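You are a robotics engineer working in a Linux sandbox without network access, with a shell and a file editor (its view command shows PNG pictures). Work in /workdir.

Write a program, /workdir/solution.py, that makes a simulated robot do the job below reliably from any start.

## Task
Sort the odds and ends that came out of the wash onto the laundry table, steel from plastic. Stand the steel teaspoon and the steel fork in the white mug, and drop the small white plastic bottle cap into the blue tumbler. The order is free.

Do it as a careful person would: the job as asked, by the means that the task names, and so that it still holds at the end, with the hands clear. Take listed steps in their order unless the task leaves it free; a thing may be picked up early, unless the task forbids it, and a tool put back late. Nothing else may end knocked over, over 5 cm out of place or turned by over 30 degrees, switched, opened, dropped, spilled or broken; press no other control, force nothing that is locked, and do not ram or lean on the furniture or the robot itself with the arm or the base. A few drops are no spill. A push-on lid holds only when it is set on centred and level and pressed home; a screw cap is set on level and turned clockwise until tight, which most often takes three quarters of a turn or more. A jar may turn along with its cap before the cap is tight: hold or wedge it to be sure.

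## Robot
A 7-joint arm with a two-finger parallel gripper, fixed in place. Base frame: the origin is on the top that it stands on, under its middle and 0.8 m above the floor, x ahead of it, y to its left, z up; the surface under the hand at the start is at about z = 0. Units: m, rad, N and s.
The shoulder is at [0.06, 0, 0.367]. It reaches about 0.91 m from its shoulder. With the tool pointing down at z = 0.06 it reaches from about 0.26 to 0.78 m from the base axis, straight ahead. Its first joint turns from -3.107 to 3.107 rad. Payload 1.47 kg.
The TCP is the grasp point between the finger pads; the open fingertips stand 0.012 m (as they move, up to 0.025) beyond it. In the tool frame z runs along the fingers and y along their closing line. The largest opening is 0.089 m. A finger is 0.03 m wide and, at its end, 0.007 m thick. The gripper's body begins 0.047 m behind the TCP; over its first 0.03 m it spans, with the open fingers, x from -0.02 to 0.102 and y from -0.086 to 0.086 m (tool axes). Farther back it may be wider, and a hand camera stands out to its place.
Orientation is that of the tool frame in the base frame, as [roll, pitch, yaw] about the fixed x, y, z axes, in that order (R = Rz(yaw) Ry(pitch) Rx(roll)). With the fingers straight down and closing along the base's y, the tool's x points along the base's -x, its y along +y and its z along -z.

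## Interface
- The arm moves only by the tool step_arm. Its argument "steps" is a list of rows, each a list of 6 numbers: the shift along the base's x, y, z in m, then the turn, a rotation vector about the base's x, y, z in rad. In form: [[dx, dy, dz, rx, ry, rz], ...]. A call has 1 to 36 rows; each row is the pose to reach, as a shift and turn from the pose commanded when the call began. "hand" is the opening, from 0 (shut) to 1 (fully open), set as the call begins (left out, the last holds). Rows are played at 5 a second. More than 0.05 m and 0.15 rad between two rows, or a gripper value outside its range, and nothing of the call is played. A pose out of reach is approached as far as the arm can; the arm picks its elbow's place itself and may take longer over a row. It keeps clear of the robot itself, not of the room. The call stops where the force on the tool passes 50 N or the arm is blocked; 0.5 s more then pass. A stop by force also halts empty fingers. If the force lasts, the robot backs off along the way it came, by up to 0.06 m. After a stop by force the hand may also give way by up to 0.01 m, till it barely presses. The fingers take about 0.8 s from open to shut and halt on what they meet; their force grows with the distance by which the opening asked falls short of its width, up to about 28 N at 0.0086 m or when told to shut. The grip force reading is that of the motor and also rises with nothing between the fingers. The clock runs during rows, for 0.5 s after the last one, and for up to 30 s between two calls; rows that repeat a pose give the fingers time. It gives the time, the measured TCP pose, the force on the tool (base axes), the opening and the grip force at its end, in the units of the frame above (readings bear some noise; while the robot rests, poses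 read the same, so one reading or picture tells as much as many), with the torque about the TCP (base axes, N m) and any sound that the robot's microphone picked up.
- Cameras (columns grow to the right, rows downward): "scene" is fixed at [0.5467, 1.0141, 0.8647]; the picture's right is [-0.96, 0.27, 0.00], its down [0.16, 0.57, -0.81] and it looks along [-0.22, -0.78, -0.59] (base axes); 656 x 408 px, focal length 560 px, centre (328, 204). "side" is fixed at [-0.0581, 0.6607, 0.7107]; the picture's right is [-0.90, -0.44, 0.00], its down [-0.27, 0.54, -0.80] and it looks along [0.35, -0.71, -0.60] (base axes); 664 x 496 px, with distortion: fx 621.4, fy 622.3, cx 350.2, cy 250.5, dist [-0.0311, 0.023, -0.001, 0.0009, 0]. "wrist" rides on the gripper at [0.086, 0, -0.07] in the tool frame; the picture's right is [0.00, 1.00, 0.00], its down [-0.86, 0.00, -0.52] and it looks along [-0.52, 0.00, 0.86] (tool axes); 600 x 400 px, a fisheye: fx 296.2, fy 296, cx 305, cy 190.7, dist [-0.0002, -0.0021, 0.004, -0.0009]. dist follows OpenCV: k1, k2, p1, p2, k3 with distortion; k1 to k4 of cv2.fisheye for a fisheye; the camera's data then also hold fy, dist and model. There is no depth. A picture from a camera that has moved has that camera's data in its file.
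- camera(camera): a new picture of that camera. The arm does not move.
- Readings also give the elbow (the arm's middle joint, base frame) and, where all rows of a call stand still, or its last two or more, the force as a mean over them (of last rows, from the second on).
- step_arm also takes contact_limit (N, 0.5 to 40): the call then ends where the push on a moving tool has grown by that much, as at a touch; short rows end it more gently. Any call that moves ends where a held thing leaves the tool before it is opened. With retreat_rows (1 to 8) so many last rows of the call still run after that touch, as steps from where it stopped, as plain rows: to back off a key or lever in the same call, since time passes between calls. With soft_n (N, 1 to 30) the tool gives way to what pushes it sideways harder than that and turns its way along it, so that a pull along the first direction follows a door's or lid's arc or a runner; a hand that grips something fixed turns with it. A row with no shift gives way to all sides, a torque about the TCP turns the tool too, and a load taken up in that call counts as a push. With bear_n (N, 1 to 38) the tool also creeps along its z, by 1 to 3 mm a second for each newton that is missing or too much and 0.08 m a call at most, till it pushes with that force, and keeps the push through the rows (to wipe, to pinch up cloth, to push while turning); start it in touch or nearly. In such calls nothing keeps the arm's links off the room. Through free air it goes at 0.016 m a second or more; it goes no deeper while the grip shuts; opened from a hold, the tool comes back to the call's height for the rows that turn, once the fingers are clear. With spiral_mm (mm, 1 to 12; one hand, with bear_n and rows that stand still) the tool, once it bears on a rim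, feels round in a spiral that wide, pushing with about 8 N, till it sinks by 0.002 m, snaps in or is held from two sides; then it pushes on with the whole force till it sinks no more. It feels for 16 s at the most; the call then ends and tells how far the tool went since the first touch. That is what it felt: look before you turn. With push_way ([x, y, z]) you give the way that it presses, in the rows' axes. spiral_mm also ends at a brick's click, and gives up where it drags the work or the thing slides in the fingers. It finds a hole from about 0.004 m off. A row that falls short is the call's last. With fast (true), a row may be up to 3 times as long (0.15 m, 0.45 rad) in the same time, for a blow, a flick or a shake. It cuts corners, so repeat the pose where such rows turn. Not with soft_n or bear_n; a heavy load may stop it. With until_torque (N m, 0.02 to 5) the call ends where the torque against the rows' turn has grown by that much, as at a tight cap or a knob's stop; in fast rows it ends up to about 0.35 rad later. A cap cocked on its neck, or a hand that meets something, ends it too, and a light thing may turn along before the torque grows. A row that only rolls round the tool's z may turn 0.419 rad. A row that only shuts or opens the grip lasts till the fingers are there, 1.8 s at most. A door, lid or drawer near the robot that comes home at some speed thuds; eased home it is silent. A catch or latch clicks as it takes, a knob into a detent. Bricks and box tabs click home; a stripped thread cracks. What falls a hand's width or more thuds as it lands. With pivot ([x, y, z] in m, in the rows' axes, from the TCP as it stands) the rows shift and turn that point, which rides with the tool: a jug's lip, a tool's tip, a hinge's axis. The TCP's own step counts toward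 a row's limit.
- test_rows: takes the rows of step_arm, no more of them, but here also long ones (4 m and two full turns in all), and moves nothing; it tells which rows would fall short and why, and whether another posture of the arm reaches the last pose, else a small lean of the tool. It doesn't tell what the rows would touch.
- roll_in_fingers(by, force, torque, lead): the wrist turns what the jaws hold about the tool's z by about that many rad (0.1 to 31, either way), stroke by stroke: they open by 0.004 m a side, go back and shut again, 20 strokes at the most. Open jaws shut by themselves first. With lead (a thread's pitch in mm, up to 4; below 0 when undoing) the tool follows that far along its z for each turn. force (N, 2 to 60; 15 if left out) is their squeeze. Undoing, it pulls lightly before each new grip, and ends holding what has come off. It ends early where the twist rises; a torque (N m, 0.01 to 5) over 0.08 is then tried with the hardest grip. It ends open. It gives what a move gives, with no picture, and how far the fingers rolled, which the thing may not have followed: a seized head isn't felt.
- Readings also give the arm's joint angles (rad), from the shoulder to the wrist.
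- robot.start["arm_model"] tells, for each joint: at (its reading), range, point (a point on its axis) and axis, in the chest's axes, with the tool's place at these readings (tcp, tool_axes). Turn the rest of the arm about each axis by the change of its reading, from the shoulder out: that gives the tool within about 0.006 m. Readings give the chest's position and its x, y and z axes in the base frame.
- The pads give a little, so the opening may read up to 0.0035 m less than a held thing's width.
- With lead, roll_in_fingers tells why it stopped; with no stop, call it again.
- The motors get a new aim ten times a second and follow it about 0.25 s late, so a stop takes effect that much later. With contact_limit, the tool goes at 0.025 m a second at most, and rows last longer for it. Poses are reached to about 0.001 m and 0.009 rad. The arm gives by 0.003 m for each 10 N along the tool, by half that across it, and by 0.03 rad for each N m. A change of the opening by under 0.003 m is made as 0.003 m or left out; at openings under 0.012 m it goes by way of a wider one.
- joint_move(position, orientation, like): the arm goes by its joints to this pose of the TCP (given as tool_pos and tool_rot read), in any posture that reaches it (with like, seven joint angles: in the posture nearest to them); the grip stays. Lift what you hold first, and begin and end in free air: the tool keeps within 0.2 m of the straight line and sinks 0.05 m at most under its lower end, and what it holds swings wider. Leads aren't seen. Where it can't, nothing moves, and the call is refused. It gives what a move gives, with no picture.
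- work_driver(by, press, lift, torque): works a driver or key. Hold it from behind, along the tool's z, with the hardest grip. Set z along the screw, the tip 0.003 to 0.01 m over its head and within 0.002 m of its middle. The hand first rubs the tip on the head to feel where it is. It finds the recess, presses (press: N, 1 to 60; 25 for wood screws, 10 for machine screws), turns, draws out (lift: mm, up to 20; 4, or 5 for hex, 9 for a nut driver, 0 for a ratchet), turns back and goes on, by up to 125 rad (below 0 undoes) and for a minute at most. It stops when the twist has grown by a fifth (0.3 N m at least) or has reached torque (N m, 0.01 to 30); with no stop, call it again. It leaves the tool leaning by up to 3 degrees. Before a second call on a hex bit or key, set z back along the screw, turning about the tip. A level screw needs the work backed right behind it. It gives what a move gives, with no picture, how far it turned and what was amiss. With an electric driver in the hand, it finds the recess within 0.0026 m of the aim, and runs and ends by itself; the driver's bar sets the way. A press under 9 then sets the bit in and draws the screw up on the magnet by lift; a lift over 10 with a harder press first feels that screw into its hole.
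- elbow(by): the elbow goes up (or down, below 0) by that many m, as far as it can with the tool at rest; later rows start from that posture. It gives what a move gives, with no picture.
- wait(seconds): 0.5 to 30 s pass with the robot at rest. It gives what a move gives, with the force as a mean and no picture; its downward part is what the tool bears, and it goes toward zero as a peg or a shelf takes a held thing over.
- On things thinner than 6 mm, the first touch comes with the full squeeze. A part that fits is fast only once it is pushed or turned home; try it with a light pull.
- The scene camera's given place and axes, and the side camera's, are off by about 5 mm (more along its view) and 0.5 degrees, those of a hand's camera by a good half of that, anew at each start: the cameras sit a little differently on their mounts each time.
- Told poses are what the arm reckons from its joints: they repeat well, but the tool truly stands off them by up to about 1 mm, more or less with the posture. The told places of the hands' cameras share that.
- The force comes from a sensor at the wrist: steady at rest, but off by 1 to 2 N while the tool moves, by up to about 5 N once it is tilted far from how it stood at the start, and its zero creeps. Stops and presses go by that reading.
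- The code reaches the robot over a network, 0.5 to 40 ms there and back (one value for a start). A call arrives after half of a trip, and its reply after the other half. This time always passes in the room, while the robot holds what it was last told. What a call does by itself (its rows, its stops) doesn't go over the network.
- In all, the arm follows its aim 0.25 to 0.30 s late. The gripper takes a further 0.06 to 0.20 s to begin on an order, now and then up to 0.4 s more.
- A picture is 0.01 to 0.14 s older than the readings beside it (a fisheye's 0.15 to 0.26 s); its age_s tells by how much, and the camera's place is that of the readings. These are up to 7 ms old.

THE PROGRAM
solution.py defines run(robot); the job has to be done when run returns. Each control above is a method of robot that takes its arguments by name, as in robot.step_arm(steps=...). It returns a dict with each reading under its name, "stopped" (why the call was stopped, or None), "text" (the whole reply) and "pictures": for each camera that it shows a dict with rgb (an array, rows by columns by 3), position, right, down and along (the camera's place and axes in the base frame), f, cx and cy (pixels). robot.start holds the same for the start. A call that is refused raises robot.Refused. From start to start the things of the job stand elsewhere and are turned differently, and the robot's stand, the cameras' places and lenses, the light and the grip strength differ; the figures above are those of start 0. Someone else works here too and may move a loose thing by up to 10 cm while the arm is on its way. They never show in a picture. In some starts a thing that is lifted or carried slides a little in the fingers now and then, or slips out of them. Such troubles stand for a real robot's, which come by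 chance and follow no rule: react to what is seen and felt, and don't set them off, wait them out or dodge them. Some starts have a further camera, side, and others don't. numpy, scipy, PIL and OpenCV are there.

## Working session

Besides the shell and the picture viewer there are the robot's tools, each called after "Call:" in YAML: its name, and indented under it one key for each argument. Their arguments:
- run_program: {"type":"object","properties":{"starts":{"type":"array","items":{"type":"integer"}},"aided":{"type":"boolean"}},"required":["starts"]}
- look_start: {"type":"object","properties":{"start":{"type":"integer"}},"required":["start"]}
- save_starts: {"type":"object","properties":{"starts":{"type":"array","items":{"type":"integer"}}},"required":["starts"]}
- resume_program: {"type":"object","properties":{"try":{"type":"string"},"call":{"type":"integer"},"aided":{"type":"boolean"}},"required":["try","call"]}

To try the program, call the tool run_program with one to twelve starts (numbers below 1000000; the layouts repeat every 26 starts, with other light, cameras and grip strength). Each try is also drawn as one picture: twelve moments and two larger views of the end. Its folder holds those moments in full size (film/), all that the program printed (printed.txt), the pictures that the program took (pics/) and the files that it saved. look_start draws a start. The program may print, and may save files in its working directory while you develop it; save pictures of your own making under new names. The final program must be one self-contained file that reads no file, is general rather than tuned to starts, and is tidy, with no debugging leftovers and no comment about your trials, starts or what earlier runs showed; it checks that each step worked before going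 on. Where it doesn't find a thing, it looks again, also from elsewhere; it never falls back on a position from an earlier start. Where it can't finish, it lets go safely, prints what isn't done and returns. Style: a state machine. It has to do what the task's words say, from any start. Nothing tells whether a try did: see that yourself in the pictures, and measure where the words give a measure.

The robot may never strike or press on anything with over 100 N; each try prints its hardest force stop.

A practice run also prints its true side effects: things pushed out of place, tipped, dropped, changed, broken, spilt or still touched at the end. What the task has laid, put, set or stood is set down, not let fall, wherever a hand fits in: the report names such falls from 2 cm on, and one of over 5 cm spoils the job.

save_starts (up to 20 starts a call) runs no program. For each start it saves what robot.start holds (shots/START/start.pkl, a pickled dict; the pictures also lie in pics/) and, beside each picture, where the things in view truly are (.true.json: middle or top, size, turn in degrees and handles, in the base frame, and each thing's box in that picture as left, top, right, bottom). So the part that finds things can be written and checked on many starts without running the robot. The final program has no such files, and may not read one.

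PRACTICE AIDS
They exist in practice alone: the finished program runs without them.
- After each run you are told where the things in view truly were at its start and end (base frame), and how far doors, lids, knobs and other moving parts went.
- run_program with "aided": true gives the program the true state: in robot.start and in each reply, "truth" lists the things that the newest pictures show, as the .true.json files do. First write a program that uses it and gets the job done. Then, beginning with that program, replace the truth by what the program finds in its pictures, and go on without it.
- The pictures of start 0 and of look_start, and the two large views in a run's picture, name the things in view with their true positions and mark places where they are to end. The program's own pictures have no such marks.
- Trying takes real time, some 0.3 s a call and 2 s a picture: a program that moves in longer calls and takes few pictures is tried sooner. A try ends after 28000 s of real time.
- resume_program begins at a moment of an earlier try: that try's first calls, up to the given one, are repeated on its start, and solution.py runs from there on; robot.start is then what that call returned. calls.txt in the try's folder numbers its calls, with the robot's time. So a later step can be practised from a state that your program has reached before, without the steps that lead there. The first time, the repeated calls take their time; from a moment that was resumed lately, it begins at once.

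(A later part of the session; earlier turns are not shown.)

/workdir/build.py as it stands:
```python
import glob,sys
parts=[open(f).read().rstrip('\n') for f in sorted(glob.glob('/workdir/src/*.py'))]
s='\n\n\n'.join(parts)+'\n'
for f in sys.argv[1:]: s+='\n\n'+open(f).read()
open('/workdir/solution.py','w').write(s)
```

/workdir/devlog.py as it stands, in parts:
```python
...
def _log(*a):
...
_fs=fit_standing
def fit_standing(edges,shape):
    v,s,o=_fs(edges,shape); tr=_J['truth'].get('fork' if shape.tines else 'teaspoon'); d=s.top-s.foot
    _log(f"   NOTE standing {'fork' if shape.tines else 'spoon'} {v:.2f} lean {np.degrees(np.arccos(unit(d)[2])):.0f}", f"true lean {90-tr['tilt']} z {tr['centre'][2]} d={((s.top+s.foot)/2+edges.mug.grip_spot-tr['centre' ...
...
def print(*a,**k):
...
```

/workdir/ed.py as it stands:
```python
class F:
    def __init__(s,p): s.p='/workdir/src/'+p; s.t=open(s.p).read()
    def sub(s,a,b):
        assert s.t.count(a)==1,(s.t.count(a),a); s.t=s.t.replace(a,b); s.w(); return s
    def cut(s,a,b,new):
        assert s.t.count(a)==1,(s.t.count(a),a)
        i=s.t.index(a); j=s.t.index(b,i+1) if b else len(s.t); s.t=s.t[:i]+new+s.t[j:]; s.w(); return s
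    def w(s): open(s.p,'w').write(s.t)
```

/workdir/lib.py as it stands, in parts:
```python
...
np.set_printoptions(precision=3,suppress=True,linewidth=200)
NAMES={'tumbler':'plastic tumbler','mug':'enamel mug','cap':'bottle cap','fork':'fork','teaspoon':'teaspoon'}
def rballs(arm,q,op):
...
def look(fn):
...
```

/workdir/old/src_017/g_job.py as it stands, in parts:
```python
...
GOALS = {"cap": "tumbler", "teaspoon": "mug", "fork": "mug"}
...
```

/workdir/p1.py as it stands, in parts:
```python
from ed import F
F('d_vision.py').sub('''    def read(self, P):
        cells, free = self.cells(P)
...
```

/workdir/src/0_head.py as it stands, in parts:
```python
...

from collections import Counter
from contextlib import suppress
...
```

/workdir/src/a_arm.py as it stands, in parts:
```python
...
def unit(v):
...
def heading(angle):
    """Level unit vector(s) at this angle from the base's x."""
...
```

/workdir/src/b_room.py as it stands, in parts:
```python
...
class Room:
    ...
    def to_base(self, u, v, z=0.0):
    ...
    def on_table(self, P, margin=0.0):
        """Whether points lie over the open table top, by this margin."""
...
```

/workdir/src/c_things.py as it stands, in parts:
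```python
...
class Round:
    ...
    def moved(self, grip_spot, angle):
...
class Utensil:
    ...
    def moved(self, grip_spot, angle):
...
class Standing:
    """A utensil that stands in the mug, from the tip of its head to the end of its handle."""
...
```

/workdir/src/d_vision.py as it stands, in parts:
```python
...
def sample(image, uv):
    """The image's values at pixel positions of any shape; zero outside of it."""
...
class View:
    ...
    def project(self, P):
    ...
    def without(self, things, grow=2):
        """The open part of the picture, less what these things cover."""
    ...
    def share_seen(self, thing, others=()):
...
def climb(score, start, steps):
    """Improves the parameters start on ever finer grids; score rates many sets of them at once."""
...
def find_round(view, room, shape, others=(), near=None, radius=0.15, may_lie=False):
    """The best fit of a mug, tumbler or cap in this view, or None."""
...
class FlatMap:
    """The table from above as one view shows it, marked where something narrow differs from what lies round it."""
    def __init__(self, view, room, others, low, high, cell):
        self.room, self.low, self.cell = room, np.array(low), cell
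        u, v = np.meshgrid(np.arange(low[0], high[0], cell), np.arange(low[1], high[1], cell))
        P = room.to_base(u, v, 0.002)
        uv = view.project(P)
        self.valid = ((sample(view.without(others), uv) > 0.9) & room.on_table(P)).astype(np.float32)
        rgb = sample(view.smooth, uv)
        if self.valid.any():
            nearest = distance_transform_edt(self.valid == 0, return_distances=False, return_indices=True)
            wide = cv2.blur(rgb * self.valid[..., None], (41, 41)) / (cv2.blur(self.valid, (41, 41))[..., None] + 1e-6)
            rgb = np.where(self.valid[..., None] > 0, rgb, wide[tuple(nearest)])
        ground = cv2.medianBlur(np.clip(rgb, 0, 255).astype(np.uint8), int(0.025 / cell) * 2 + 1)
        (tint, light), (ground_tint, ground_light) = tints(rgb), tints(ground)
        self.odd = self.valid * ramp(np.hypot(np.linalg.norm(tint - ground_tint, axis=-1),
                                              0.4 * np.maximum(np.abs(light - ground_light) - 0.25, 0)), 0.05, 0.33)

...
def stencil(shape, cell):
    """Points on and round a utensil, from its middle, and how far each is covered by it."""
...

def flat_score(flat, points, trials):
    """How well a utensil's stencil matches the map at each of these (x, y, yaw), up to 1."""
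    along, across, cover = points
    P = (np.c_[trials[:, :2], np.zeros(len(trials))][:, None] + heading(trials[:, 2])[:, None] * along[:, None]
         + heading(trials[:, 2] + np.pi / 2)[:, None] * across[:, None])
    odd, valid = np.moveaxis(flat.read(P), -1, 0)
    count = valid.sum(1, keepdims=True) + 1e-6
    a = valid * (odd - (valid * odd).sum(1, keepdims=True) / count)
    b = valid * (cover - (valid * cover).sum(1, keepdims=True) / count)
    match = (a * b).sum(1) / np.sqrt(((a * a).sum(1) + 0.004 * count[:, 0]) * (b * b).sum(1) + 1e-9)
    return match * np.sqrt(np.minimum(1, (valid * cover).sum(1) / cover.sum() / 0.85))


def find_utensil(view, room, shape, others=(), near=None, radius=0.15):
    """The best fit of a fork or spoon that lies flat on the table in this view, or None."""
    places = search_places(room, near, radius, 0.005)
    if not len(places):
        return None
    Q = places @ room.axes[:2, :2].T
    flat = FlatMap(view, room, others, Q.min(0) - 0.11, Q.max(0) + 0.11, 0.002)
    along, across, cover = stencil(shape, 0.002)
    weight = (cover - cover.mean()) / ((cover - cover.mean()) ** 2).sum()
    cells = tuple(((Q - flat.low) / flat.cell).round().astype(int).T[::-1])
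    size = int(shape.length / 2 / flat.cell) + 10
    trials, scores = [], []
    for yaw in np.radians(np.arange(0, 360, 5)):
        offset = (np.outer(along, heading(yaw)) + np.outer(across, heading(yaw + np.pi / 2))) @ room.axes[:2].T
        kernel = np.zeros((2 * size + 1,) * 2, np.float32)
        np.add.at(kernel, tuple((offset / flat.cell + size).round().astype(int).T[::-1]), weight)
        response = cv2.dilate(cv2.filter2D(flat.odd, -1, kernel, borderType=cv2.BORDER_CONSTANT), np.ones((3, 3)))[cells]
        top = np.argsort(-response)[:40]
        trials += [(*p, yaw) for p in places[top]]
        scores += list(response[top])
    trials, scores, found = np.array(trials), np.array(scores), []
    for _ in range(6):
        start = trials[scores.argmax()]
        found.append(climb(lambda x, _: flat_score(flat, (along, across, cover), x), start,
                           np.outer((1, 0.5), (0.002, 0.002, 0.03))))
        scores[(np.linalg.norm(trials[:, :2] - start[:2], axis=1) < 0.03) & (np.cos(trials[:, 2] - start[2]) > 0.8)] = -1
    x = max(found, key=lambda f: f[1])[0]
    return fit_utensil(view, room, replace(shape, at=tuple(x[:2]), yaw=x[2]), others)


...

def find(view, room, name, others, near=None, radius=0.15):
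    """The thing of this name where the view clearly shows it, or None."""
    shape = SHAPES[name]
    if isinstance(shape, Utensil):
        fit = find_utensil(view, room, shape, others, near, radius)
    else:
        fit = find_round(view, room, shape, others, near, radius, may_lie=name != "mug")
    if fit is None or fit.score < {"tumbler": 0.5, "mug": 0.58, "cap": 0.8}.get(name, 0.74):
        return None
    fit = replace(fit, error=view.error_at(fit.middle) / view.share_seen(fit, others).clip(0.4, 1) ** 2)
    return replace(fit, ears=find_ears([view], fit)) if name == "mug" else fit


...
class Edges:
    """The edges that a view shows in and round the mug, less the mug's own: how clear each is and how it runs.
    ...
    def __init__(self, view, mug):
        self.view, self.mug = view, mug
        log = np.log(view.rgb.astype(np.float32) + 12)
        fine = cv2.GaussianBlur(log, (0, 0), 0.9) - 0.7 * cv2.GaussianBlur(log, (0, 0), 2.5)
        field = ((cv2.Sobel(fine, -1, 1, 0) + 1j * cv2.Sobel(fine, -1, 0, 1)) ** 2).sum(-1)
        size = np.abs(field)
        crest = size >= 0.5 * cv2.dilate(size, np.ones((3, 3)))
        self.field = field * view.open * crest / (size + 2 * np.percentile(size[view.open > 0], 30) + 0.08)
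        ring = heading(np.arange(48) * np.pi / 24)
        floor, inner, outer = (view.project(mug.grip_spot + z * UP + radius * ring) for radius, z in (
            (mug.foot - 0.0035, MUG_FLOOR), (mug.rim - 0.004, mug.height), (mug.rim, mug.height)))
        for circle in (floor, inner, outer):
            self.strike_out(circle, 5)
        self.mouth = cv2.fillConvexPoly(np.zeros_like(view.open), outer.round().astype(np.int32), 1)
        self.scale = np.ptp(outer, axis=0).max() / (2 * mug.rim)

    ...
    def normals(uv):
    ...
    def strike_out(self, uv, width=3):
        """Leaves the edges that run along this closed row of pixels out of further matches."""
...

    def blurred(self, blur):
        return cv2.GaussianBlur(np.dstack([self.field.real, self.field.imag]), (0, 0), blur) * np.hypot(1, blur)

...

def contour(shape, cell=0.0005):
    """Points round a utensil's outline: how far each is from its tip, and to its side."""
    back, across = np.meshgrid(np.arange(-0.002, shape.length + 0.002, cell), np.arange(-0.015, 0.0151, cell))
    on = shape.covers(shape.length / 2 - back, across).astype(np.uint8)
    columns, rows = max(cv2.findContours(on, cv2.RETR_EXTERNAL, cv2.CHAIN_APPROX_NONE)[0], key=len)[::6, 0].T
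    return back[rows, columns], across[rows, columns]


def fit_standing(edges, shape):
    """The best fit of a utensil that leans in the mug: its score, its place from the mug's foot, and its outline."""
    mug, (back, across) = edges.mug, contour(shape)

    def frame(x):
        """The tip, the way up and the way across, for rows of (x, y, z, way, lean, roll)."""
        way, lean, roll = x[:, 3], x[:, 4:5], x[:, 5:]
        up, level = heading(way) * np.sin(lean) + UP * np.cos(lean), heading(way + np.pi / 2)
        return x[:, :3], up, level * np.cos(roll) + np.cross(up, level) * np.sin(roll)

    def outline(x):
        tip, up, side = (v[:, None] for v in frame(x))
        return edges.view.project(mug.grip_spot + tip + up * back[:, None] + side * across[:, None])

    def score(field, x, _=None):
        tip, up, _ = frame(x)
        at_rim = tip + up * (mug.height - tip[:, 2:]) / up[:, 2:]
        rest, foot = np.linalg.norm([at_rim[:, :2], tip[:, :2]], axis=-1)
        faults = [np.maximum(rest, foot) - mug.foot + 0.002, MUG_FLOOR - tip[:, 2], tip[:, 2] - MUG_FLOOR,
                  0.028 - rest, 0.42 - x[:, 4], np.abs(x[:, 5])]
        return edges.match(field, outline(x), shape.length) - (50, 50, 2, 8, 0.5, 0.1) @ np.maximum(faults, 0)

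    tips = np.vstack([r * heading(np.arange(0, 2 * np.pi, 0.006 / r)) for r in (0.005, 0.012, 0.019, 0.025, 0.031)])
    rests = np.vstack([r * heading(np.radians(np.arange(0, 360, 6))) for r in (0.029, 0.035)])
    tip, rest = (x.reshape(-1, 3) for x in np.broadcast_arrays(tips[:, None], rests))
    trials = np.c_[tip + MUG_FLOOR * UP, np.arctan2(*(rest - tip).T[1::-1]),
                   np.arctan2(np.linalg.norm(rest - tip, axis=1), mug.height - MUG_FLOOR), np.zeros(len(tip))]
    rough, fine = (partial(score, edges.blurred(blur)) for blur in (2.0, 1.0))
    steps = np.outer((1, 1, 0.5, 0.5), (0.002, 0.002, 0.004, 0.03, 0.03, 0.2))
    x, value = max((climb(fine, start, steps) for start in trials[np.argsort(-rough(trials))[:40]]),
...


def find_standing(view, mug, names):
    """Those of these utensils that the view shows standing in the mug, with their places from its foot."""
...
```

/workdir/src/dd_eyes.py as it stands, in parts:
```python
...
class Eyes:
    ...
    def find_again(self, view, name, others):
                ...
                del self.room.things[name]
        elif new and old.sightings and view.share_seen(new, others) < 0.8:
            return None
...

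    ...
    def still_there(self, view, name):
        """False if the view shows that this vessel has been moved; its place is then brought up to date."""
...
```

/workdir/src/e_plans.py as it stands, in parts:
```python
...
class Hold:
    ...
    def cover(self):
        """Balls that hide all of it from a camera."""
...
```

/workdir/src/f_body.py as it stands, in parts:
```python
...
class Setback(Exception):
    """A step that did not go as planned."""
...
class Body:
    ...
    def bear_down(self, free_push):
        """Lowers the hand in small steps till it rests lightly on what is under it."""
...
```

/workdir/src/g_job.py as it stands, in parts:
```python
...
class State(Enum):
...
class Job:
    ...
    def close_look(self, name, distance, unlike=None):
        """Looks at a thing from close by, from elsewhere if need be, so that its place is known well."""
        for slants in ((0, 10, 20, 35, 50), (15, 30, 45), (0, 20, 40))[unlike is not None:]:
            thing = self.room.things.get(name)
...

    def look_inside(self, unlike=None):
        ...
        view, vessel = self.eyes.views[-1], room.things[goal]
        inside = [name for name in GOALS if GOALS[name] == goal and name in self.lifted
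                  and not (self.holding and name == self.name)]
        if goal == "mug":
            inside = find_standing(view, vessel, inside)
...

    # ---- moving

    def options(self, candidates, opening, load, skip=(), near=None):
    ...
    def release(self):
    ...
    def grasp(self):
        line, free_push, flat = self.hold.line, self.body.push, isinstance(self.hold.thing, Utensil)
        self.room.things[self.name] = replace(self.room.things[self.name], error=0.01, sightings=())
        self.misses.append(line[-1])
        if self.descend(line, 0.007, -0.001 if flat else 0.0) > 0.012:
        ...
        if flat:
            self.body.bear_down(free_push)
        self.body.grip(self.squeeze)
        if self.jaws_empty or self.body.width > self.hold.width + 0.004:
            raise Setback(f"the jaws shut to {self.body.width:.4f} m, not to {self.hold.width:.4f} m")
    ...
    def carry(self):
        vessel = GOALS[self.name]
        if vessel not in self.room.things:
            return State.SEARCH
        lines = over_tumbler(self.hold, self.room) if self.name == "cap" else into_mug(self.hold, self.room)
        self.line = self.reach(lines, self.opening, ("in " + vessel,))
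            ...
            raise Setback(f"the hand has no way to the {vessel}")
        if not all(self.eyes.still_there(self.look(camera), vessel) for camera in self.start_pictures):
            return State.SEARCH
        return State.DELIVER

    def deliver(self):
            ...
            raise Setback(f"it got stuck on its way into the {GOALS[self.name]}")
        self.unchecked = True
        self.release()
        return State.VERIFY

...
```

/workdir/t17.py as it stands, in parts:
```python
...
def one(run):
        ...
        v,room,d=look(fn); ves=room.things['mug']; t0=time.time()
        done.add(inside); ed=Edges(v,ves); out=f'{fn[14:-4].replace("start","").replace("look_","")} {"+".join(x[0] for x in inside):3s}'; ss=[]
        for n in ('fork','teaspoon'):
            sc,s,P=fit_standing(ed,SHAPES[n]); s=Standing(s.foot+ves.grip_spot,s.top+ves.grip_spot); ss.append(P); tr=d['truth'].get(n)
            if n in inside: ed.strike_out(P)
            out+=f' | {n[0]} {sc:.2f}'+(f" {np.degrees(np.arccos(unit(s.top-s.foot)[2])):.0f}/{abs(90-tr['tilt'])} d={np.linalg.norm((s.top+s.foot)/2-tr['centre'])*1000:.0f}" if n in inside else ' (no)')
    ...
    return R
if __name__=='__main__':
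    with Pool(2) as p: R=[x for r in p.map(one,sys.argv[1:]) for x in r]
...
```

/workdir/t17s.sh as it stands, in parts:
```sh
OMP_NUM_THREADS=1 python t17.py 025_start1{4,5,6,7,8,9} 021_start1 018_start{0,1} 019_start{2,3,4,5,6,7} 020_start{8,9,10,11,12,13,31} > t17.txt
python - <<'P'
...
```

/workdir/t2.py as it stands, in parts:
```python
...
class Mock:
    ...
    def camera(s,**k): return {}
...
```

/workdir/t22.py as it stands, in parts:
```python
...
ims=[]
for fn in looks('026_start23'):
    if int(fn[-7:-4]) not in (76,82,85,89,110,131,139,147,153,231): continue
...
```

View /workdir/pics/a.png

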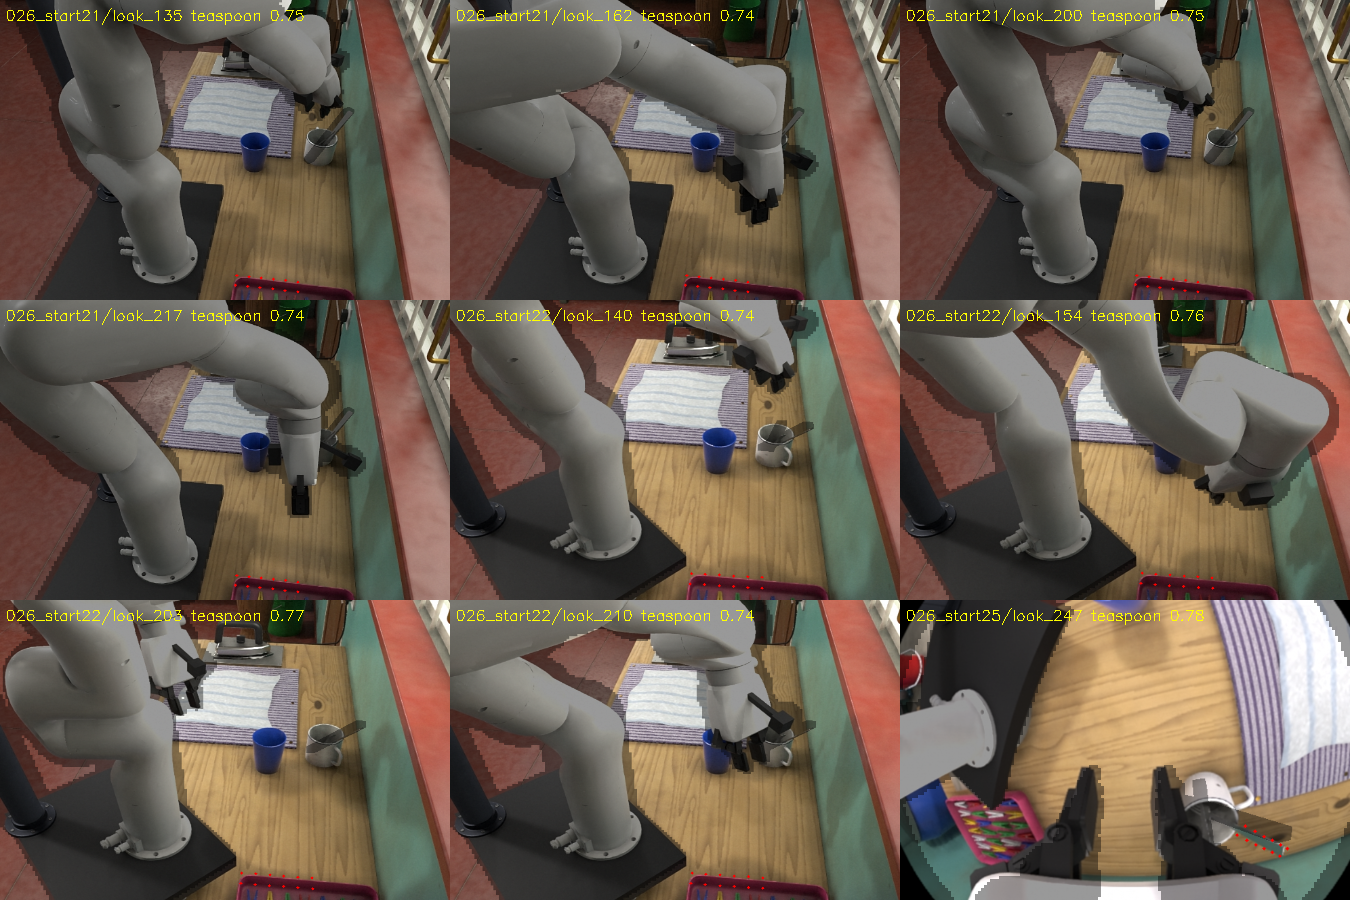

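```bash
cd /workdir && python - <<'E'
from ed import F
f=F('d_vision.py')
f.sub('''        self.valid = ((sample(view.without(others), uv) > 0.9) & room.on_table(P)).astype(np.float32)
''','''        tray = cv2.dilate(cv2.morphologyEx(view.maps["pink"], cv2.MORPH_OPEN, np.ones((3, 3))), np.ones((7, 7)))
        self.valid = ((sample(view.without(others) - tray, uv) > 0.9) & room.on_table(P)).astype(np.float32)
''')
f.cut('''    along, across, cover = stencil(shape, 0.002)
    weight''','''    x = max(found, key=lambda f: f[1])[0]''','''    along, across, cover = points = stencil(shape, 0.002)
    allowed = np.zeros(flat.odd.shape, np.uint8)
    allowed[tuple(((Q - flat.low) / flat.cell).round().astype(int).T[::-1])] = 1
    allowed = cv2.dilate(allowed, np.ones((5, 5))) > 0
    size, trials = int(shape.length / 2 / flat.cell) + 10, []
    for yaw in np.radians(np.arange(0, 360, 5)):
        offset = (np.outer(along, heading(yaw)) + np.outer(across, heading(yaw + np.pi / 2))) @ room.axes[:2].T
        kernel = np.zeros((2 * size + 1,) * 2, np.float32)
        np.add.at(kernel, tuple((offset / flat.cell + size).round().astype(int).T[::-1]), cover - cover.mean())
        response = cv2.filter2D(flat.odd, -1, kernel, borderType=cv2.BORDER_CONSTANT) * allowed
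        peaks = np.argwhere(allowed & (response == cv2.dilate(response, np.ones((9, 9)))))
        peaks = peaks[np.argsort(-response[tuple(peaks.T)])[:20]]
        trials += [(*room.to_base(*(flat.low + peak[::-1] * flat.cell))[:2], yaw) for peak in peaks]
    if not trials:
        return None
    trials, found = np.array(trials), []
    scores = flat_score(flat, points, trials)
    for _ in range(6):
        start = trials[scores.argmax()]
        found.append(climb(lambda x, _: flat_score(flat, points, x), start, np.outer((1, 0.5), (0.002, 0.002, 0.03))))
        scores[(np.linalg.norm(trials[:, :2] - start[:2], axis=1) < 0.03) & (np.cos(trials[:, 2] - start[2]) > 0.8)] = -1
''')
f.cut('''    def blurred(self, blur):''','def contour(','''    def matcher(self, blur, size):
        """A function that tells for closed rows of points, round a thing this long, how well they run along edges.

        It weighs the whole outline against the part that is seen in the mug's mouth, and gives up to 1."""
        layers = cv2.GaussianBlur(np.dstack([self.field.real, self.field.imag]), (0, 0), blur) * np.hypot(1, blur)
        layers = np.dstack([layers, self.mouth]).astype(np.float32)

        def match(P):
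            uv = self.view.project(P)
            normal, (real, imaginary, in_mouth) = self.normals(uv), np.moveaxis(sample(layers, uv), -1, 0)
            length = np.abs(normal)
            fit = np.minimum(1, ((real - 1j * imaginary) * (normal / length) ** 2).real)
            in_sight = np.maximum(in_mouth, P[..., 2] > self.mug.height)
            means = [(fit * length * part).sum(1) / np.maximum((length * part).sum(1), least * size * self.scale)
                     for part, least in ((in_sight, 1.4), (in_mouth, 0.9))]
            return np.sqrt(np.maximum(means, 0).prod(0))

        return match


''')
f.sub('''def fit_standing(edges, shape):''','''def fit_standing(edge_maps, mug, shape):''')
f.sub('mug, (back, across) = edges.mug, contour(shape)','back, across = contour(shape)')
f.sub('return edges.view.project(mug.grip_spot + tip + up * back[:, None] + side * across[:, None])','return mug.grip_spot + tip + up * back[:, None] + side * across[:, None]')
f.sub('def score(field, x, _=None):','def score(matchers, x, _=None):')
f.sub('''        return edges.match(field, outline(x), shape.length) - (50''','''        P = outline(x)
        return np.mean([match(P) for match in matchers], 0) - (50''')
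f.sub('(partial(score, edges.blurred(blur)) for blur in (2.0, 1.0))','(partial(score, [edges.matcher(blur, shape.length) for edges in edge_maps]) for blur in (2, 1))')
f.cut('def find_standing(',None,'''def find_standing(views, mug, names):
    """Those of these utensils that the views show standing in the mug, with their places from its foot."""
    edge_maps, found = [Edges(view, mug) for view in views], {}
    for name in names:
        score, standing, outline = fit_standing(edge_maps, mug, SHAPES[name])
        if score > 0.22:
            found[name] = standing
            for edges in edge_maps:
                edges.strike_out(edges.view.project(outline))
    return found
''')
f.sub('''np.percentile(size[view.open > 0], 30) + 0.08)''','''np.percentile(size[view.open > 0], 30) + float(__import__('os').environ.get('C0',0.08)))''')
F('dd_eyes.py').sub('''        elif new and old.sightings and view.share_seen(new, others) < 0.8:''','''        elif new and old.sightings and view.share_seen(new, () if old.is_vessel else others) < 0.8:''')
E
python t22.py; cat > t24.py <<'E'
# joint fits on groups of mug views
from lib import *
import sys
from multiprocessing import Pool
G={'026_start21':[(120,124),(128,124),(221,124)],'026_start22':[(123,128),(177,183),(133,183)],'026_start24':[(116,121),(121,127),(182,186)],'026_start25':[(145,149),(221,226),(221,153)],
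   '026_start23':[(76,82),(147,153),(82,153)]}
def one(a):
    run,ns=a; L=[look(f'runs/{run}/look_{n:03d}.pkl') for n in ns]; d=L[-1][2]; tr=d['truth']['mug']; c=np.array(tr['centre'])-0.0147*heading(np.radians(tr['yaw']))
    mug=replace(SHAPES['mug'],at=tuple(c[:2])); fit=find_round(L[0][0],L[0][1],SHAPES['mug'],(),mug.at,0.02); mug=replace(mug,at=fit.at); out=f'{run[9:]} {ns}'
    for sel in ([0],[1],[0,1]):
        E=[Edges(L[i][0],mug) for i in sel]; out+=' |'
        for n in ('fork','teaspoon'):
            sc,s,P=fit_standing(E,mug,SHAPES[n]); t=d['truth'][n]; out+=f" {sc:.2f}({np.linalg.norm((s.top+s.foot)/2+mug.grip_spot-t['centre'])*1000:.0f})"
            if sc>0.22: [e.strike_out(e.view.project(P)) for e in E]
    return out
if __name__=='__main__':
    with Pool(2) as p: print('\n'.join(p.map(one,[(r,g) for r,gs in G.items() for g in gs])))
E
for c in 0.08 0.02; do C0=$c OMP_NUM_THREADS=1 python t24.py; done
```

```text
076 wrist seen 0.67 at truth 0.62 global 0.61 d=510
082 wrist seen 0.58 at truth 0.74 global 0.73 d=1
085 wrist seen 0.82 at truth 0.81 global 0.81 d=1
089 side seen 0.92 at truth 0.56 global 0.71 d=15
110 wrist seen 0.33 at truth 0.66 global 0.69 d=124
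131 wrist seen 0.83 at truth 0.73 global 0.73 d=0
139 wrist seen 0.00 at truth 0.00 global 0.44 d=769
147 wrist seen 0.67 at truth 0.68 global 0.68 d=2
153 wrist seen 0.75 at truth 0.82 global 0.82 d=0
231 wrist seen 0.58 at truth 0.61 global 0.69 d=341
21 (120, 124) | 0.36(2) 0.16(9) | 0.38(29) 0.28(30) | 0.33(3) 0.21(12)
21 (128, 124) | 0.37(3) 0.16(11) | 0.38(29) 0.29(30) | 0.33(3) 0.22(13)
21 (221, 124) | 0.33(2) 0.19(10) | 0.38(29) 0.29(29) | 0.31(2) 0.21(14)
22 (123, 128) | 0.41(2) 0.21(1) | 0.41(20) 0.34(26) | 0.38(2) 0.16(1)
22 (177, 183) | 0.40(2) 0.20(3) | 0.39(5) 0.27(21) | 0.35(2) 0.13(8)
22 (133, 183) | 0.40(3) 0.20(2) | 0.40(6) 0.26(21) | 0.35(2) 0.14(1)
24 (116, 121) | 0.52(17) 0.25(25) | 0.24(13) 0.17(7) | 0.28(19) 0.18(5)
24 (121, 127) | 0.24(13) 0.17(6) | 0.36(20) 0.29(13) | 0.24(19) 0.24(5)
24 (182, 186) | 0.42(19) 0.31(8) | 0.52(19) 0.41(24) | 0.27(16) 0.30(1)
25 (145, 149) | 0.52(18) 0.38(33) | 0.39(54) 0.30(23) | 0.33(1) 0.23(9)
25 (221, 226) | 0.46(4) 0.29(5) | 0.40(47) 0.28(21) | 0.39(1) 0.22(1)
25 (221, 153) | 0.46(4) 0.29(5) | 0.49(16) 0.50(31) | 0.43(2) 0.31(6)
23 (76, 82) | 0.12(162) 0.11(405) | 0.14(158) 0.12(413) | 0.12(160) 0.09(410)
23 (147, 153) | 0.13(109) 0.11(449) | 0.38(110) 0.18(408) | 0.19(107) 0.09(446)
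23 (82, 153) | 0.14(157) 0.15(409) | 0.37(109) 0.17(408) | 0.16(109) 0.11(448)
21 (120, 124) | 0.38(2) 0.18(9) | 0.43(29) 0.27(25) | 0.35(3) 0.23(12)
21 (128, 124) | 0.39(3) 0.18(10) | 0.43(29) 0.27(27) | 0.35(3) 0.23(13)
21 (221, 124) | 0.36(2) 0.21(10) | 0.43(30) 0.27(27) | 0.33(2) 0.24(10)
22 (123, 128) | 0.44(2) 0.23(1) | 0.45(16) 0.35(31) | 0.40(2) 0.17(1)
22 (177, 183) | 0.43(2) 0.22(3) | 0.42(15) 0.34(28) | 0.37(2) 0.15(9)
22 (133, 183) | 0.43(3) 0.22(4) | 0.42(23) 0.27(11) | 0.38(2) 0.15(1)
24 (116, 121) | 0.54(17) 0.27(24) | 0.28(13) 0.20(5) | 0.30(19) 0.21(4)
24 (121, 127) | 0.28(13) 0.20(6) | 0.38(20) 0.32(15) | 0.26(19) 0.27(5)
24 (182, 186) | 0.43(19) 0.34(8) | 0.54(16) 0.48(25) | 0.28(16) 0.33(1)
25 (145, 149) | 0.56(26) 0.39(33) | 0.41(52) 0.32(21) | 0.36(1) 0.27(10)
25 (221, 226) | 0.49(4) 0.32(5) | 0.42(47) 0.31(21) | 0.41(1) 0.24(1)
25 (221, 153) | 0.49(4) 0.32(5) | 0.51(16) 0.49(28) | 0.46(2) 0.34(4)
23 (76, 82) | 0.17(161) 0.14(406) | 0.20(158) 0.19(412) | 0.17(160) 0.14(411)
23 (147, 153) | 0.19(116) 0.19(451) | 0.44(110) 0.20(406) | 0.22(107) 0.11(447)
23 (82, 153) | 0.21(157) 0.22(409) | 0.43(109) 0.20(408) | 0.19(109) 0.14(448)
```

```bash
cd /workdir && python - <<'E'
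from ed import F
f=F('d_vision.py')
f.sub('''        rest, foot = np.linalg.norm([at_rim[:, :2], tip[:, :2]], axis=-1)
        faults = [np.maximum(rest, foot) - mug.foot + 0.002, MUG_FLOOR - tip[:, 2], tip[:, 2] - MUG_FLOOR,
                  0.028 - rest, 0.42 - x[:, 4], np.abs(x[:, 5])]
''','''        faults = [np.linalg.norm([at_rim[:, :2], tip[:, :2]], axis=-1).max(0) - mug.foot + 0.002,
                  MUG_FLOOR - tip[:, 2], tip[:, 2] - MUG_FLOOR, 0.42 - x[:, 4], np.abs(x[:, 5])]
''')
f.sub('(50, 50, 2, 8, 0.5, 0.1)','(50, 50, 2, 0.5, 0.1)')
f.cut('    tips = np.vstack([r * heading','    tip, rest = (x','''    spots = np.vstack([r * heading(np.arange(0, 2 * np.pi, 0.005 / r)) for r in np.arange(0.004, 0.036, 0.006)])
''')
f.sub('np.broadcast_arrays(tips[:, None], rests))','np.broadcast_arrays(spots[:, None], spots))')
f.sub('''    rough, fine = (partial(score''','''    trials = trials[trials[:, 4] > 0.25]
    rough, fine = (partial(score''')
f=F('../t17.py')
f.sub('fit_standing(ed,SHAPES[n])','fit_standing([ed],ves,SHAPES[n])').sub('if n in inside: ed.strike_out(P)','P=v.project(P); ss[-1]=P\n            if n in inside: ed.strike_out(P)')
f.sub("        done.add(inside)","        if np.degrees(np.arccos(unit(v.position-ves.landmark)[2]))>23: continue\n        done.add(inside)")
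f=F('../t17s.sh').sub('021_start1 ','021_start1 026_start2{0,1,2,3,4,5} ')
E
for c in 0.08 0.03; do export C0=$c;  OMP_NUM_THREADS=1 python t24.py | cut -c1-100 | grep -E "^2[12]|121|221|^23"; bash t17s.sh | cut -c1-130; done; grep -E "^02[56].*f\+t" t17.txt
```

```text
21 (120, 124) | 0.36(2) 0.28(1) | 0.41(30) 0.25(25) | 0.33(2) 0.31(1)
21 (128, 124) | 0.37(2) 0.30(1) | 0.42(30) 0.26(26) | 0.33(2) 0.33(1)
21 (221, 124) | 0.33(2) 0.36(1) | 0.41(30) 0.25(27) | 0.31(4) 0.36(1)
22 (123, 128) | 0.42(2) 0.25(4) | 0.40(17) 0.32(34) | 0.38(2) 0.21(1)
22 (177, 183) | 0.40(2) 0.23(4) | 0.39(11) 0.27(22) | 0.35(1) 0.19(1)
22 (133, 183) | 0.40(3) 0.25(2) | 0.40(12) 0.26(21) | 0.35(2) 0.20(1)
24 (116, 121) | 0.52(19) 0.25(16) | 0.24(13) 0.18(9) | 0.27(17) 0.21(2)
24 (121, 127) | 0.24(13) 0.17(5) | 0.40(23) 0.22(7) | 0.25(22) 0.25(11)
25 (221, 226) | 0.46(2) 0.30(3) | 0.40(47) 0.29(13) | 0.39(1) 0.27(1)
25 (221, 153) | 0.46(2) 0.30(3) | 0.49(17) 0.51(29) | 0.43(2) 0.34(3)
23 (76, 82) | 0.12(160) 0.11(405) | 0.14(157) 0.17(409) | 0.12(157) 0.10(412)
23 (147, 153) | 0.12(118) 0.12(451) | 0.40(112) 0.23(414) | 0.18(107) 0.11(439)
23 (82, 153) | 0.15(156) 0.18(409) | 0.38(111) 0.23(415) | 0.17(111) 0.13(413)
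BAD 026_21/082 f     f 0.40 30/39 d=14 
BAD 026_24/121 f+t   f 0.24 24/38 d=13 
BAD 018_0/192 f+t   t 0.18 28/36 d=10
BAD 019_2/085 t     t 0.57 35/35 d=19
BAD 020_8/119 f+t   f 0.13 24/0 d=53 
BAD 020_12/228 f+t   t 0.12 25/0 d=37
BAD 020_13/140 f+t   t 0.08 25/36 d=12
f neg [0.24, 0.23, 0.23, 0.2, 0.2, 0.2, 0.19, 0.19, 0.19, 0.19, 0.18, 0.16] 
  pos [0.26, 0.28, 0.33, 0.33, 0.34, 0.34, 0.36, 0.37, 0.39, 0.39, 0.41, 0.41, 0.41, 0.42, 0.42, 0.44, 0.46, 0.46, 0.46, 0.47, 0.4
t neg [0.16, 0.12, 0.11, 0.11, 0.11, 0.11, 0.11, 0.11, 0.11, 0.11, 0.11, 0.1] 
  pos [0.11, 0.18, 0.19, 0.24, 0.25, 0.28, 0.29, 0.3, 0.3, 0.32, 0.33, 0.34, 0.34, 0.35, 0.36, 0.36, 0.37, 0.37, 0.38, 0.38, 0.39,
21 (120, 124) | 0.38(2) 0.29(1) | 0.45(30) 0.27(26) | 0.34(2) 0.33(1)
21 (128, 124) | 0.38(2) 0.31(1) | 0.45(30) 0.27(26) | 0.35(2) 0.35(1)
21 (221, 124) | 0.35(2) 0.38(1) | 0.45(30) 0.27(27) | 0.33(4) 0.38(1)
22 (123, 128) | 0.44(2) 0.26(1) | 0.43(18) 0.33(16) | 0.40(2) 0.22(0)
22 (177, 183) | 0.42(2) 0.25(4) | 0.41(13) 0.34(26) | 0.37(2) 0.20(1)
22 (133, 183) | 0.43(3) 0.26(4) | 0.41(12) 0.28(21) | 0.37(2) 0.21(1)
24 (116, 121) | 0.53(19) 0.28(16) | 0.27(13) 0.20(9) | 0.29(18) 0.23(2)
24 (121, 127) | 0.27(13) 0.20(7) | 0.41(23) 0.25(17) | 0.26(22) 0.25(5)
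25 (221, 226) | 0.48(3) 0.33(3) | 0.41(47) 0.32(11) | 0.41(1) 0.29(1)
25 (221, 153) | 0.48(3) 0.33(3) | 0.53(18) 0.50(25) | 0.45(2) 0.37(2)
23 (76, 82) | 0.15(162) 0.13(404) | 0.19(157) 0.23(409) | 0.16(156) 0.13(411)
23 (147, 153) | 0.17(118) 0.17(451) | 0.45(112) 0.25(414) | 0.21(107) 0.14(440)
23 (82, 153) | 0.20(156) 0.23(409) | 0.45(112) 0.24(414) | 0.19(111) 0.15(413)
BAD 025_16/080 f     f 0.62 36/39 d=10 
BAD 026_21/082 f     f 0.42 30/39 d=14 
BAD 026_24/121 f+t   f 0.27 24/38 d=13 
BAD 018_0/192 f+t   t 0.20 28/36 d=10
BAD 019_2/085 t     t 0.59 35/35 d=19
BAD 020_8/119 f+t   f 0.16 29/0 d=33 
BAD 020_12/228 f+t   t 0.13 25/0 d=31
BAD 020_13/140 f+t   t 0.10 25/36 d=13
f neg [0.26, 0.25, 0.24, 0.22, 0.22, 0.21, 0.21, 0.21, 0.19, 0.19, 0.19, 0.19] 
  pos [0.27, 0.29, 0.34, 0.35, 0.35, 0.36, 0.38, 0.4, 0.4, 0.41, 0.42, 0.43, 0.43, 0.44, 0.44, 0.46, 0.48, 0.48, 0.48, 0.49, 0.49,
t neg [0.2, 0.15, 0.15, 0.14, 0.14, 0.14, 0.14, 0.14, 0.13, 0.13, 0.13, 0.12] 
  pos [0.13, 0.2, 0.21, 0.26, 0.28, 0.29, 0.3, 0.32, 0.33, 0.34, 0.34, 0.37, 0.37, 0.37, 0.38, 0.39, 0.4, 0.4, 0.4, 0.41, 0.41, 0.
025_14/121 f+t | f 0.40 34/36 d=4 | t 0.37 29/31 d=3
025_15/432 f+t | f 0.44 35/37 d=5 | t 0.51 34/32 d=6
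025_16/119 f+t | f 0.46 36/38 d=2 | t 0.34 29/30 d=1
025_17/188 f+t | f 0.42 30/34 d=5 | t 0.41 33/32 d=1
025_18/192 f+t | f 0.43 33/36 d=4 | t 0.44 35/33 d=1
025_19/133 f+t | f 0.35 34/39 d=6 | t 0.37 37/37 d=4
026_20/151 f+t | f 0.43 36/37 d=2 | t 0.34 33/33 d=1
026_21/120 f+t | f 0.38 37/38 d=2 | t 0.30 27/28 d=5
026_22/123 f+t | f 0.44 36/37 d=3 | t 0.26 34/33 d=6
026_24/121 f+t | f 0.27 24/38 d=13 | t 0.20 39/37 d=7
026_25/221 f+t | f 0.48 36/37 d=3 | t 0.33 28/31 d=5
```

```bash
cd /workdir && unset C0 && python - <<'E'
from ed import F
f=F('d_vision.py')
f.sub("float(__import__('os').environ.get('C0',0.08))","0.08")
f.cut('def fit_standing(',None,'''def fit_standing(edges, shape, alone):
    """The best fit of a utensil that leans in the mug: its score, its place from the mug's foot, and its outline.

    One that is alone there rests on the floor and the rim."""
    mug, (back, across) = edges.mug, contour(shape)

    def frame(x):
        """The tip, the way up and the way across, for rows of (x, y, z, way, lean, roll)."""
        way, lean, roll = x[:, 3], x[:, 4:5], x[:, 5:]
        up, level = heading(way) * np.sin(lean) + UP * np.cos(lean), heading(way + np.pi / 2)
        return x[:, :3], up, level * np.cos(roll) + np.cross(up, level) * np.sin(roll)

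    def outline(x):
        tip, up, side = (v[:, None] for v in frame(x))
        return mug.grip_spot + tip + up * back[:, None] + side * across[:, None]

    def score(match, x, _=None):
        tip, up, _ = frame(x)
        at_rim = tip + up * (mug.height - tip[:, 2:]) / up[:, 2:]
        out, raised = np.linalg.norm([at_rim[:, :2], tip[:, :2]], axis=-1), tip[:, 2] - MUG_FLOOR
        faults = [50 * (out.max(0) - mug.foot + 0.002), -50 * raised, (20 if alone else 2) * raised,
                  8 * alone * (0.028 - out[0]), 0.5 * (0.42 - x[:, 4]), 0.1 * np.abs(x[:, 5])]
        return match(outline(x)) - np.maximum(faults, 0).sum(0)

    spots = np.vstack([r * heading(np.arange(0, 2 * np.pi, 0.005 / r)) for r in np.arange(0.004, 0.036, 0.006)])
    tip, rest = (x.reshape(-1, 3) for x in np.broadcast_arrays(spots[:, None], spots))
    trials = np.c_[tip + MUG_FLOOR * UP, np.arctan2(*(rest - tip).T[1::-1]),
                   np.arctan2(np.linalg.norm(rest - tip, axis=1), mug.height - MUG_FLOOR), np.zeros(len(tip))]
    trials = trials[trials[:, 4] > 0.25]
    rough, fine = (partial(score, edges.matcher(blur, shape.length)) for blur in (2, 1))
    steps = np.outer((1, 1, 0.5, 0.5), (0.002, 0.002, 0.004, 0.03, 0.03, 0.2))
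    starts = trials[np.argsort(-np.concatenate([rough(part) for part in np.array_split(trials, 10)]))[:40]]
    x, value = max((climb(fine, start, steps) for start in starts), key=lambda fit: fit[1])
    tip, up, _ = (v[0] for v in frame(x[None]))
    return value, Standing(tip, tip + shape.length * up), outline(x[None])[0]


def find_standing(view, mug, names):
    """Those of these utensils that a view from above shows standing in the mug, with their places from its foot."""
    edges, found = Edges(view, mug), {}
    for name in names if unit(view.position - mug.landmark)[2] > 0.92 else ():
        score, standing, outline = fit_standing(edges, SHAPES[name], alone=not found)
        if score > (0.17 if found else 0.24):
            found[name] = standing
            edges.strike_out(view.project(outline))
    return found
''')
f.sub('''def flat_score(flat, points, trials):
    """How well a utensil's stencil matches the map at each of these (x, y, yaw), up to 1."""
''','''def flat_score(flat, points, trials, share=0.85):
    """How well a utensil's stencil matches the map at each (x, y, yaw), up to 1 if this share of it is in sight."""
''')
f.sub('cover.sum() / 0.85))','cover.sum() / share))')
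f.sub('''def find(view, room, name''','''def lies_there(view, room, utensil):
    """Whether a view from right over its handle shows the utensil at its known place, and not farther along."""
    middle = (utensil.middle @ room.axes.T)[:2]
    flat = FlatMap(view, room, (), middle - 0.2, middle + 0.2, 0.001)
    along, aside = (x.reshape(-1, 1) for x in np.meshgrid(np.arange(-20, 21) * 0.005, np.arange(-4, 5) * 0.001))
    at = utensil.middle + along * heading(utensil.yaw) + aside * heading(utensil.yaw + np.pi / 2)
    scores = flat_score(flat, stencil(utensil, 0.0015), np.c_[at[:, :2], np.full(len(at), utensil.yaw)], 0.1)
    near = np.abs(along[:, 0]) < 0.012
    return scores[near].max(), scores[~near].max(), along[scores.argmax(), 0]


def find(view, room, name''')
f=F('g_job.py')
f.sub('''        for slants in ((0, 10, 20, 35, 50), (15, 30, 45), (0, 20, 40))[unlike is not None:]:''','''        for slants in ((0, 10, 20, 35, 50) if unlike is None else (10, 20), (15, 30, 45), (0, 20, 40)):''')
f.sub('''        inside = [name for name in GOALS if GOALS[name] == goal and name in self.lifted
                  and not (self.holding and name == self.name)]
''','''        inside = [name for name in GOALS if GOALS[name] == goal and name in self.placed]
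        if self.name in self.lifted and not self.holding:
            inside.append(self.name)
''')
f.sub('''        self.room.things[self.name] = replace(self.room.things[self.name], error=0.01, sightings=())
''','''        thing = self.room.things[self.name] = replace(self.room.things[self.name], error=0.01, sightings=())
''')
f.sub('''            self.body.bear_down(free_push)
''','''            self.body.bear_down(free_push)
            lies_there(self.look(), self.room, thing)
''')
f.sub('''        if not all(self.eyes.still_there(self.look(camera), vessel) for camera in self.start_pictures):
            return State.SEARCH
        return State.DELIVER
''','''        return State.DELIVER if self.vessel_is_there() else State.SEARCH
''')
f.sub('''    # ---- moving
''','''    def vessel_is_there(self):
        """False if any camera shows that the vessel of the thing in work has been moved."""
        return all(self.eyes.still_there(self.look(camera), GOALS[self.name]) for camera in self.start_pictures)

    # ---- moving
''')
f.sub('''        self.unchecked = True
        self.release()
        return State.VERIFY''','''        if not self.vessel_is_there():
            raise Setback(f"the {GOALS[self.name]} has been moved")
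        self.unchecked = True
        self.release()
        return State.VERIFY''')
f.sub('''        if vessel not in self.room.things:
            return State.SEARCH
''','''        if vessel not in self.room.things or not self.room.things[vessel].sightings:
            return State.SEARCH
''')
f=F('../devlog.py')
f.sub('''def fit_standing(edges,shape):
    v,s,o=_fs(edges,shape);''','''_lt=lies_there
def lies_there(*a):
    v=_lt(*a); _log('   NOTE lies',v); return v
def fit_standing(edges,shape,alone):
    v,s,o=_fs(edges,shape,alone);''')
f=F('../t17.py')
f.sub('fit_standing([ed],ves,SHAPES[n])',"fit_standing(ed,SHAPES[n],n=='fork' or 'fork' not in inside)")
E
sed -n '/def still_there/,/return True/p' src/dd_eyes.py >/dev/null; grep -n "Euler\|as_euler" src/*.py; cat > solution.py <<'E'
def run(robot):
    robot.wait(seconds=0.5); r=robot.camera(camera='wrist')
    import pickle; pickle.dump({**robot.start,**r},open('r.pkl','wb'))
E
for s in 20 21 22 23 24 25; do grep -B1 -E "step_arm 0.0 " runs/026_start$s/log.txt | grep -v "step_arm 0.0 " | awk -v s=$s '/step_arm/{printf "%s:%s ",s,$1}'; grep HOLD runs/026_start$s/log.txt | awk '{printf "%s ",$3}'; echo; done
```

```text
src/f_body.py:86:                                    orientation=Rotation.from_matrix(T[:3, :3]).as_euler("xyz").tolist())
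20:60 20:83 20:126 0A 0A -10B 
21:62 21:98 40B -10B 
22:61 22:100 10A -10B 
23:66 23:173 23:203 0A -15B 0B 
24:61 24:97 20B 10B 
25:60 25:98 25:122 10B 30A 0B 
```

Call:
resume_program:
  try: "026_start23"
  call: 66

```text
start 23: the program ran to its end; ended at 104 s after 2 calls; force stops 0; side effects: none; picture: runs/028_start23/film.png
truly, at the start (base frame, m): teaspoon middle [0.092, -0.195, 0.002], turned -118.0 degrees; fork middle [0.296, -0.222, 0.002], turned 51.0 degrees; bottle cap middle [0.046, -0.312, 0.008], turned -22.0 degrees; plastic tumbler middle [0.256, 0.062, 0.053], turned 125.0 degrees; laundry window casement middle [0.083, -0.499, 0.692], turned to 0.0 degrees (shut 0.0, open 70.0); clothes peg middle [-0.046, -0.363, 0.009], turned -177.0 degrees; peg jaw middle [-0.046, -0.354, 0.009], turned to -0.0 degrees (shut 0.0, open 18.0); peg jaw middle [-0.046, -0.331, 0.009], turned to -0.0 degrees (shut 0.0, open 18.0); clothes peg middle [-0.046, -0.322, 0.009], turned -3.0 degrees; peg jaw middle [-0.046, -0.3, 0.009], turned to -0.0 degrees (shut 0.0, open 18.0); clothes peg middle [-0.046, -0.291, 0.009], turned 4.0 degrees; clothes peg middle [-0.046, -0.27, 0.009], turned -176.0 degrees; peg jaw middle [-0.046, -0.261, 0.009], turned to -0.0 degrees (shut 0.0, open 18.0)
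truly, at the end (base frame, m): teaspoon middle [0.092, -0.195, 0.002], turned -118.0 degrees; mug top [0.482, -0.354, 0.004], turned 153.0 degrees; fork middle [0.243, -0.287, 0.002], turned 50.0 degrees; bottle cap middle [0.257, 0.064, 0.012], turned 20.0 degrees; plastic tumbler middle [0.257, 0.064, 0.053], turned 125.0 degrees; enamel mug middle [0.469, -0.347, 0.043], turned 153.0 degrees; clothes peg middle [-0.046, -0.27, 0.009], turned -176.0 degrees; clothes peg middle [-0.046, -0.291, 0.009], turned 4.0 degrees; clothes peg middle [-0.046, -0.322, 0.009], turned -3.0 degrees; clothes peg middle [-0.046, -0.229, 0.009], turned 3.0 degrees; peg jaw middle [-0.046, -0.331, 0.009], turned to -0.0 degrees (shut 0.0, open 18.0); peg jaw middle [-0.046, -0.354, 0.009], turned to -0.0 degrees (shut 0.0, open 18.0); clothes peg middle [-0.046, -0.198, 0.009], turned 3.0 degrees; clothes peg middle [-0.046, -0.363, 0.009], turned -177.0 degrees; clothes peg middle [-0.046, -0.177, 0.009], turned -177.0 degrees; clothes peg middle [-0.129, -0.291, 0.009], turned 1.0 degrees
truly, parts that move: laundry window casement turns from 0 (shut) to 70 (open) degrees: 0 at the start, 0 to 0 on the way, 0 at the end; peg jaw turns from 0 (shut) to 18 (open) degrees: -0 at the start, -0 to -0 on the way, -0 at the end; peg jaw turns from 0 (shut) to 18 (open) degrees: -0 at the start, -0 to -0 on the way, -0 at the end; peg jaw turns from 0 (shut) to 18 (open) degrees: -0 at the start, -0 to -0 on the way, -0 at the end; peg jaw turns from 0 (shut) to 18 (open) degrees: -0 at the start, -0 to -0 on the way, -0 at the end; peg jaw turns from 0 (shut) to 18 (open) degrees: -0 at the start, -0 to -0 on the way, -0 at the end; peg jaw turns from 0 (shut) to 18 (open) degrees: -0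 at the start, -0 to -0 on the way, -0 at the end; peg jaw turns from 0 (shut) to 18 (open) degrees: -0 at the start, -0 to -0 on the way, -0 at the end
```

Call:
resume_program:
  try: "026_start20"
  call: 60

```text
start 20: the program ran to its end; ended at 104 s after 2 calls; force stops 0; side effects: none; picture: runs/029_start20/film.png
truly, at the start (base frame, m): teaspoon middle [0.242, 0.121, 0.002], turned 49.0 degrees; fork middle [0.13, 0.331, 0.002], turned -107.0 degrees; bottle cap middle [0.31, 0.239, 0.008], turned 137.0 degrees; plastic tumbler middle [0.019, 0.351, 0.053], turned 179.0 degrees; pillowcase middle [0.088, 0.653, 0.009], its own corners [[0.229, 0.49, 0.009], [0.232, 0.788, 0.015], [-0.034, 0.805, 0.009], [-0.038, 0.506, 0.011]], 100% lying open
truly, at the end (base frame, m): teaspoon middle [0.242, 0.121, 0.002], turned 49.0 degrees; fork middle [0.117, 0.258, 0.002], turned -108.0 degrees; bottle cap middle [0.02, 0.351, 0.012], turned -118.0 degrees; plastic tumbler middle [0.019, 0.351, 0.053], turned 179.0 degrees; enamel mug middle [0.355, 0.384, 0.043], turned 164.0 degrees; pillowcase middle [0.088, 0.653, 0.009], its own corners [[0.229, 0.49, 0.009], [0.232, 0.788, 0.015], [-0.034, 0.805, 0.009], [-0.038, 0.506, 0.011]], 100% lying open
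truly, parts that move: peg jaw turns from 0 (shut) to 18 (open) degrees: -0 at the start, -0 to -0 on the way, -0 at the end; peg jaw turns from 0 (shut) to 18 (open) degrees: -0 at the start, -0 to -0 on the way, -0 at the end; peg jaw turns from 0 (shut) to 18 (open) degrees: -0 at the start, -0 to -0 on the way, -0 at the end; peg jaw turns from 0 (shut) to 18 (open) degrees: -0 at the start, -0 to -0 on the way, -0 at the end; peg jaw turns from 0 (shut) to 18 (open) degrees: -0 at the start, -0 to -0 on the way, -0 at the end; peg jaw turns from 0 (shut) to 18 (open) degrees: -0 at the start, -0 to -0 on the way, -0 at the end; peg jaw turns from 0 (shut) to 18 (open) degrees: -0 at the start, -0 to -0 on the way, -0 at the end
```

```bash
cd /workdir && python - <<'E'
from ed import F
F('0_head.py').sub('from collections import Counter','import warnings\nfrom collections import Counter').sub('''
GOALS =''','''
warnings.filterwarnings("ignore", "Gimbal lock")        # the angles given with this warning are still right

GOALS =''')
E
python build.py devlog.py && python -c "import solution" && rm -f log.txt
```

```text
(no output)
```

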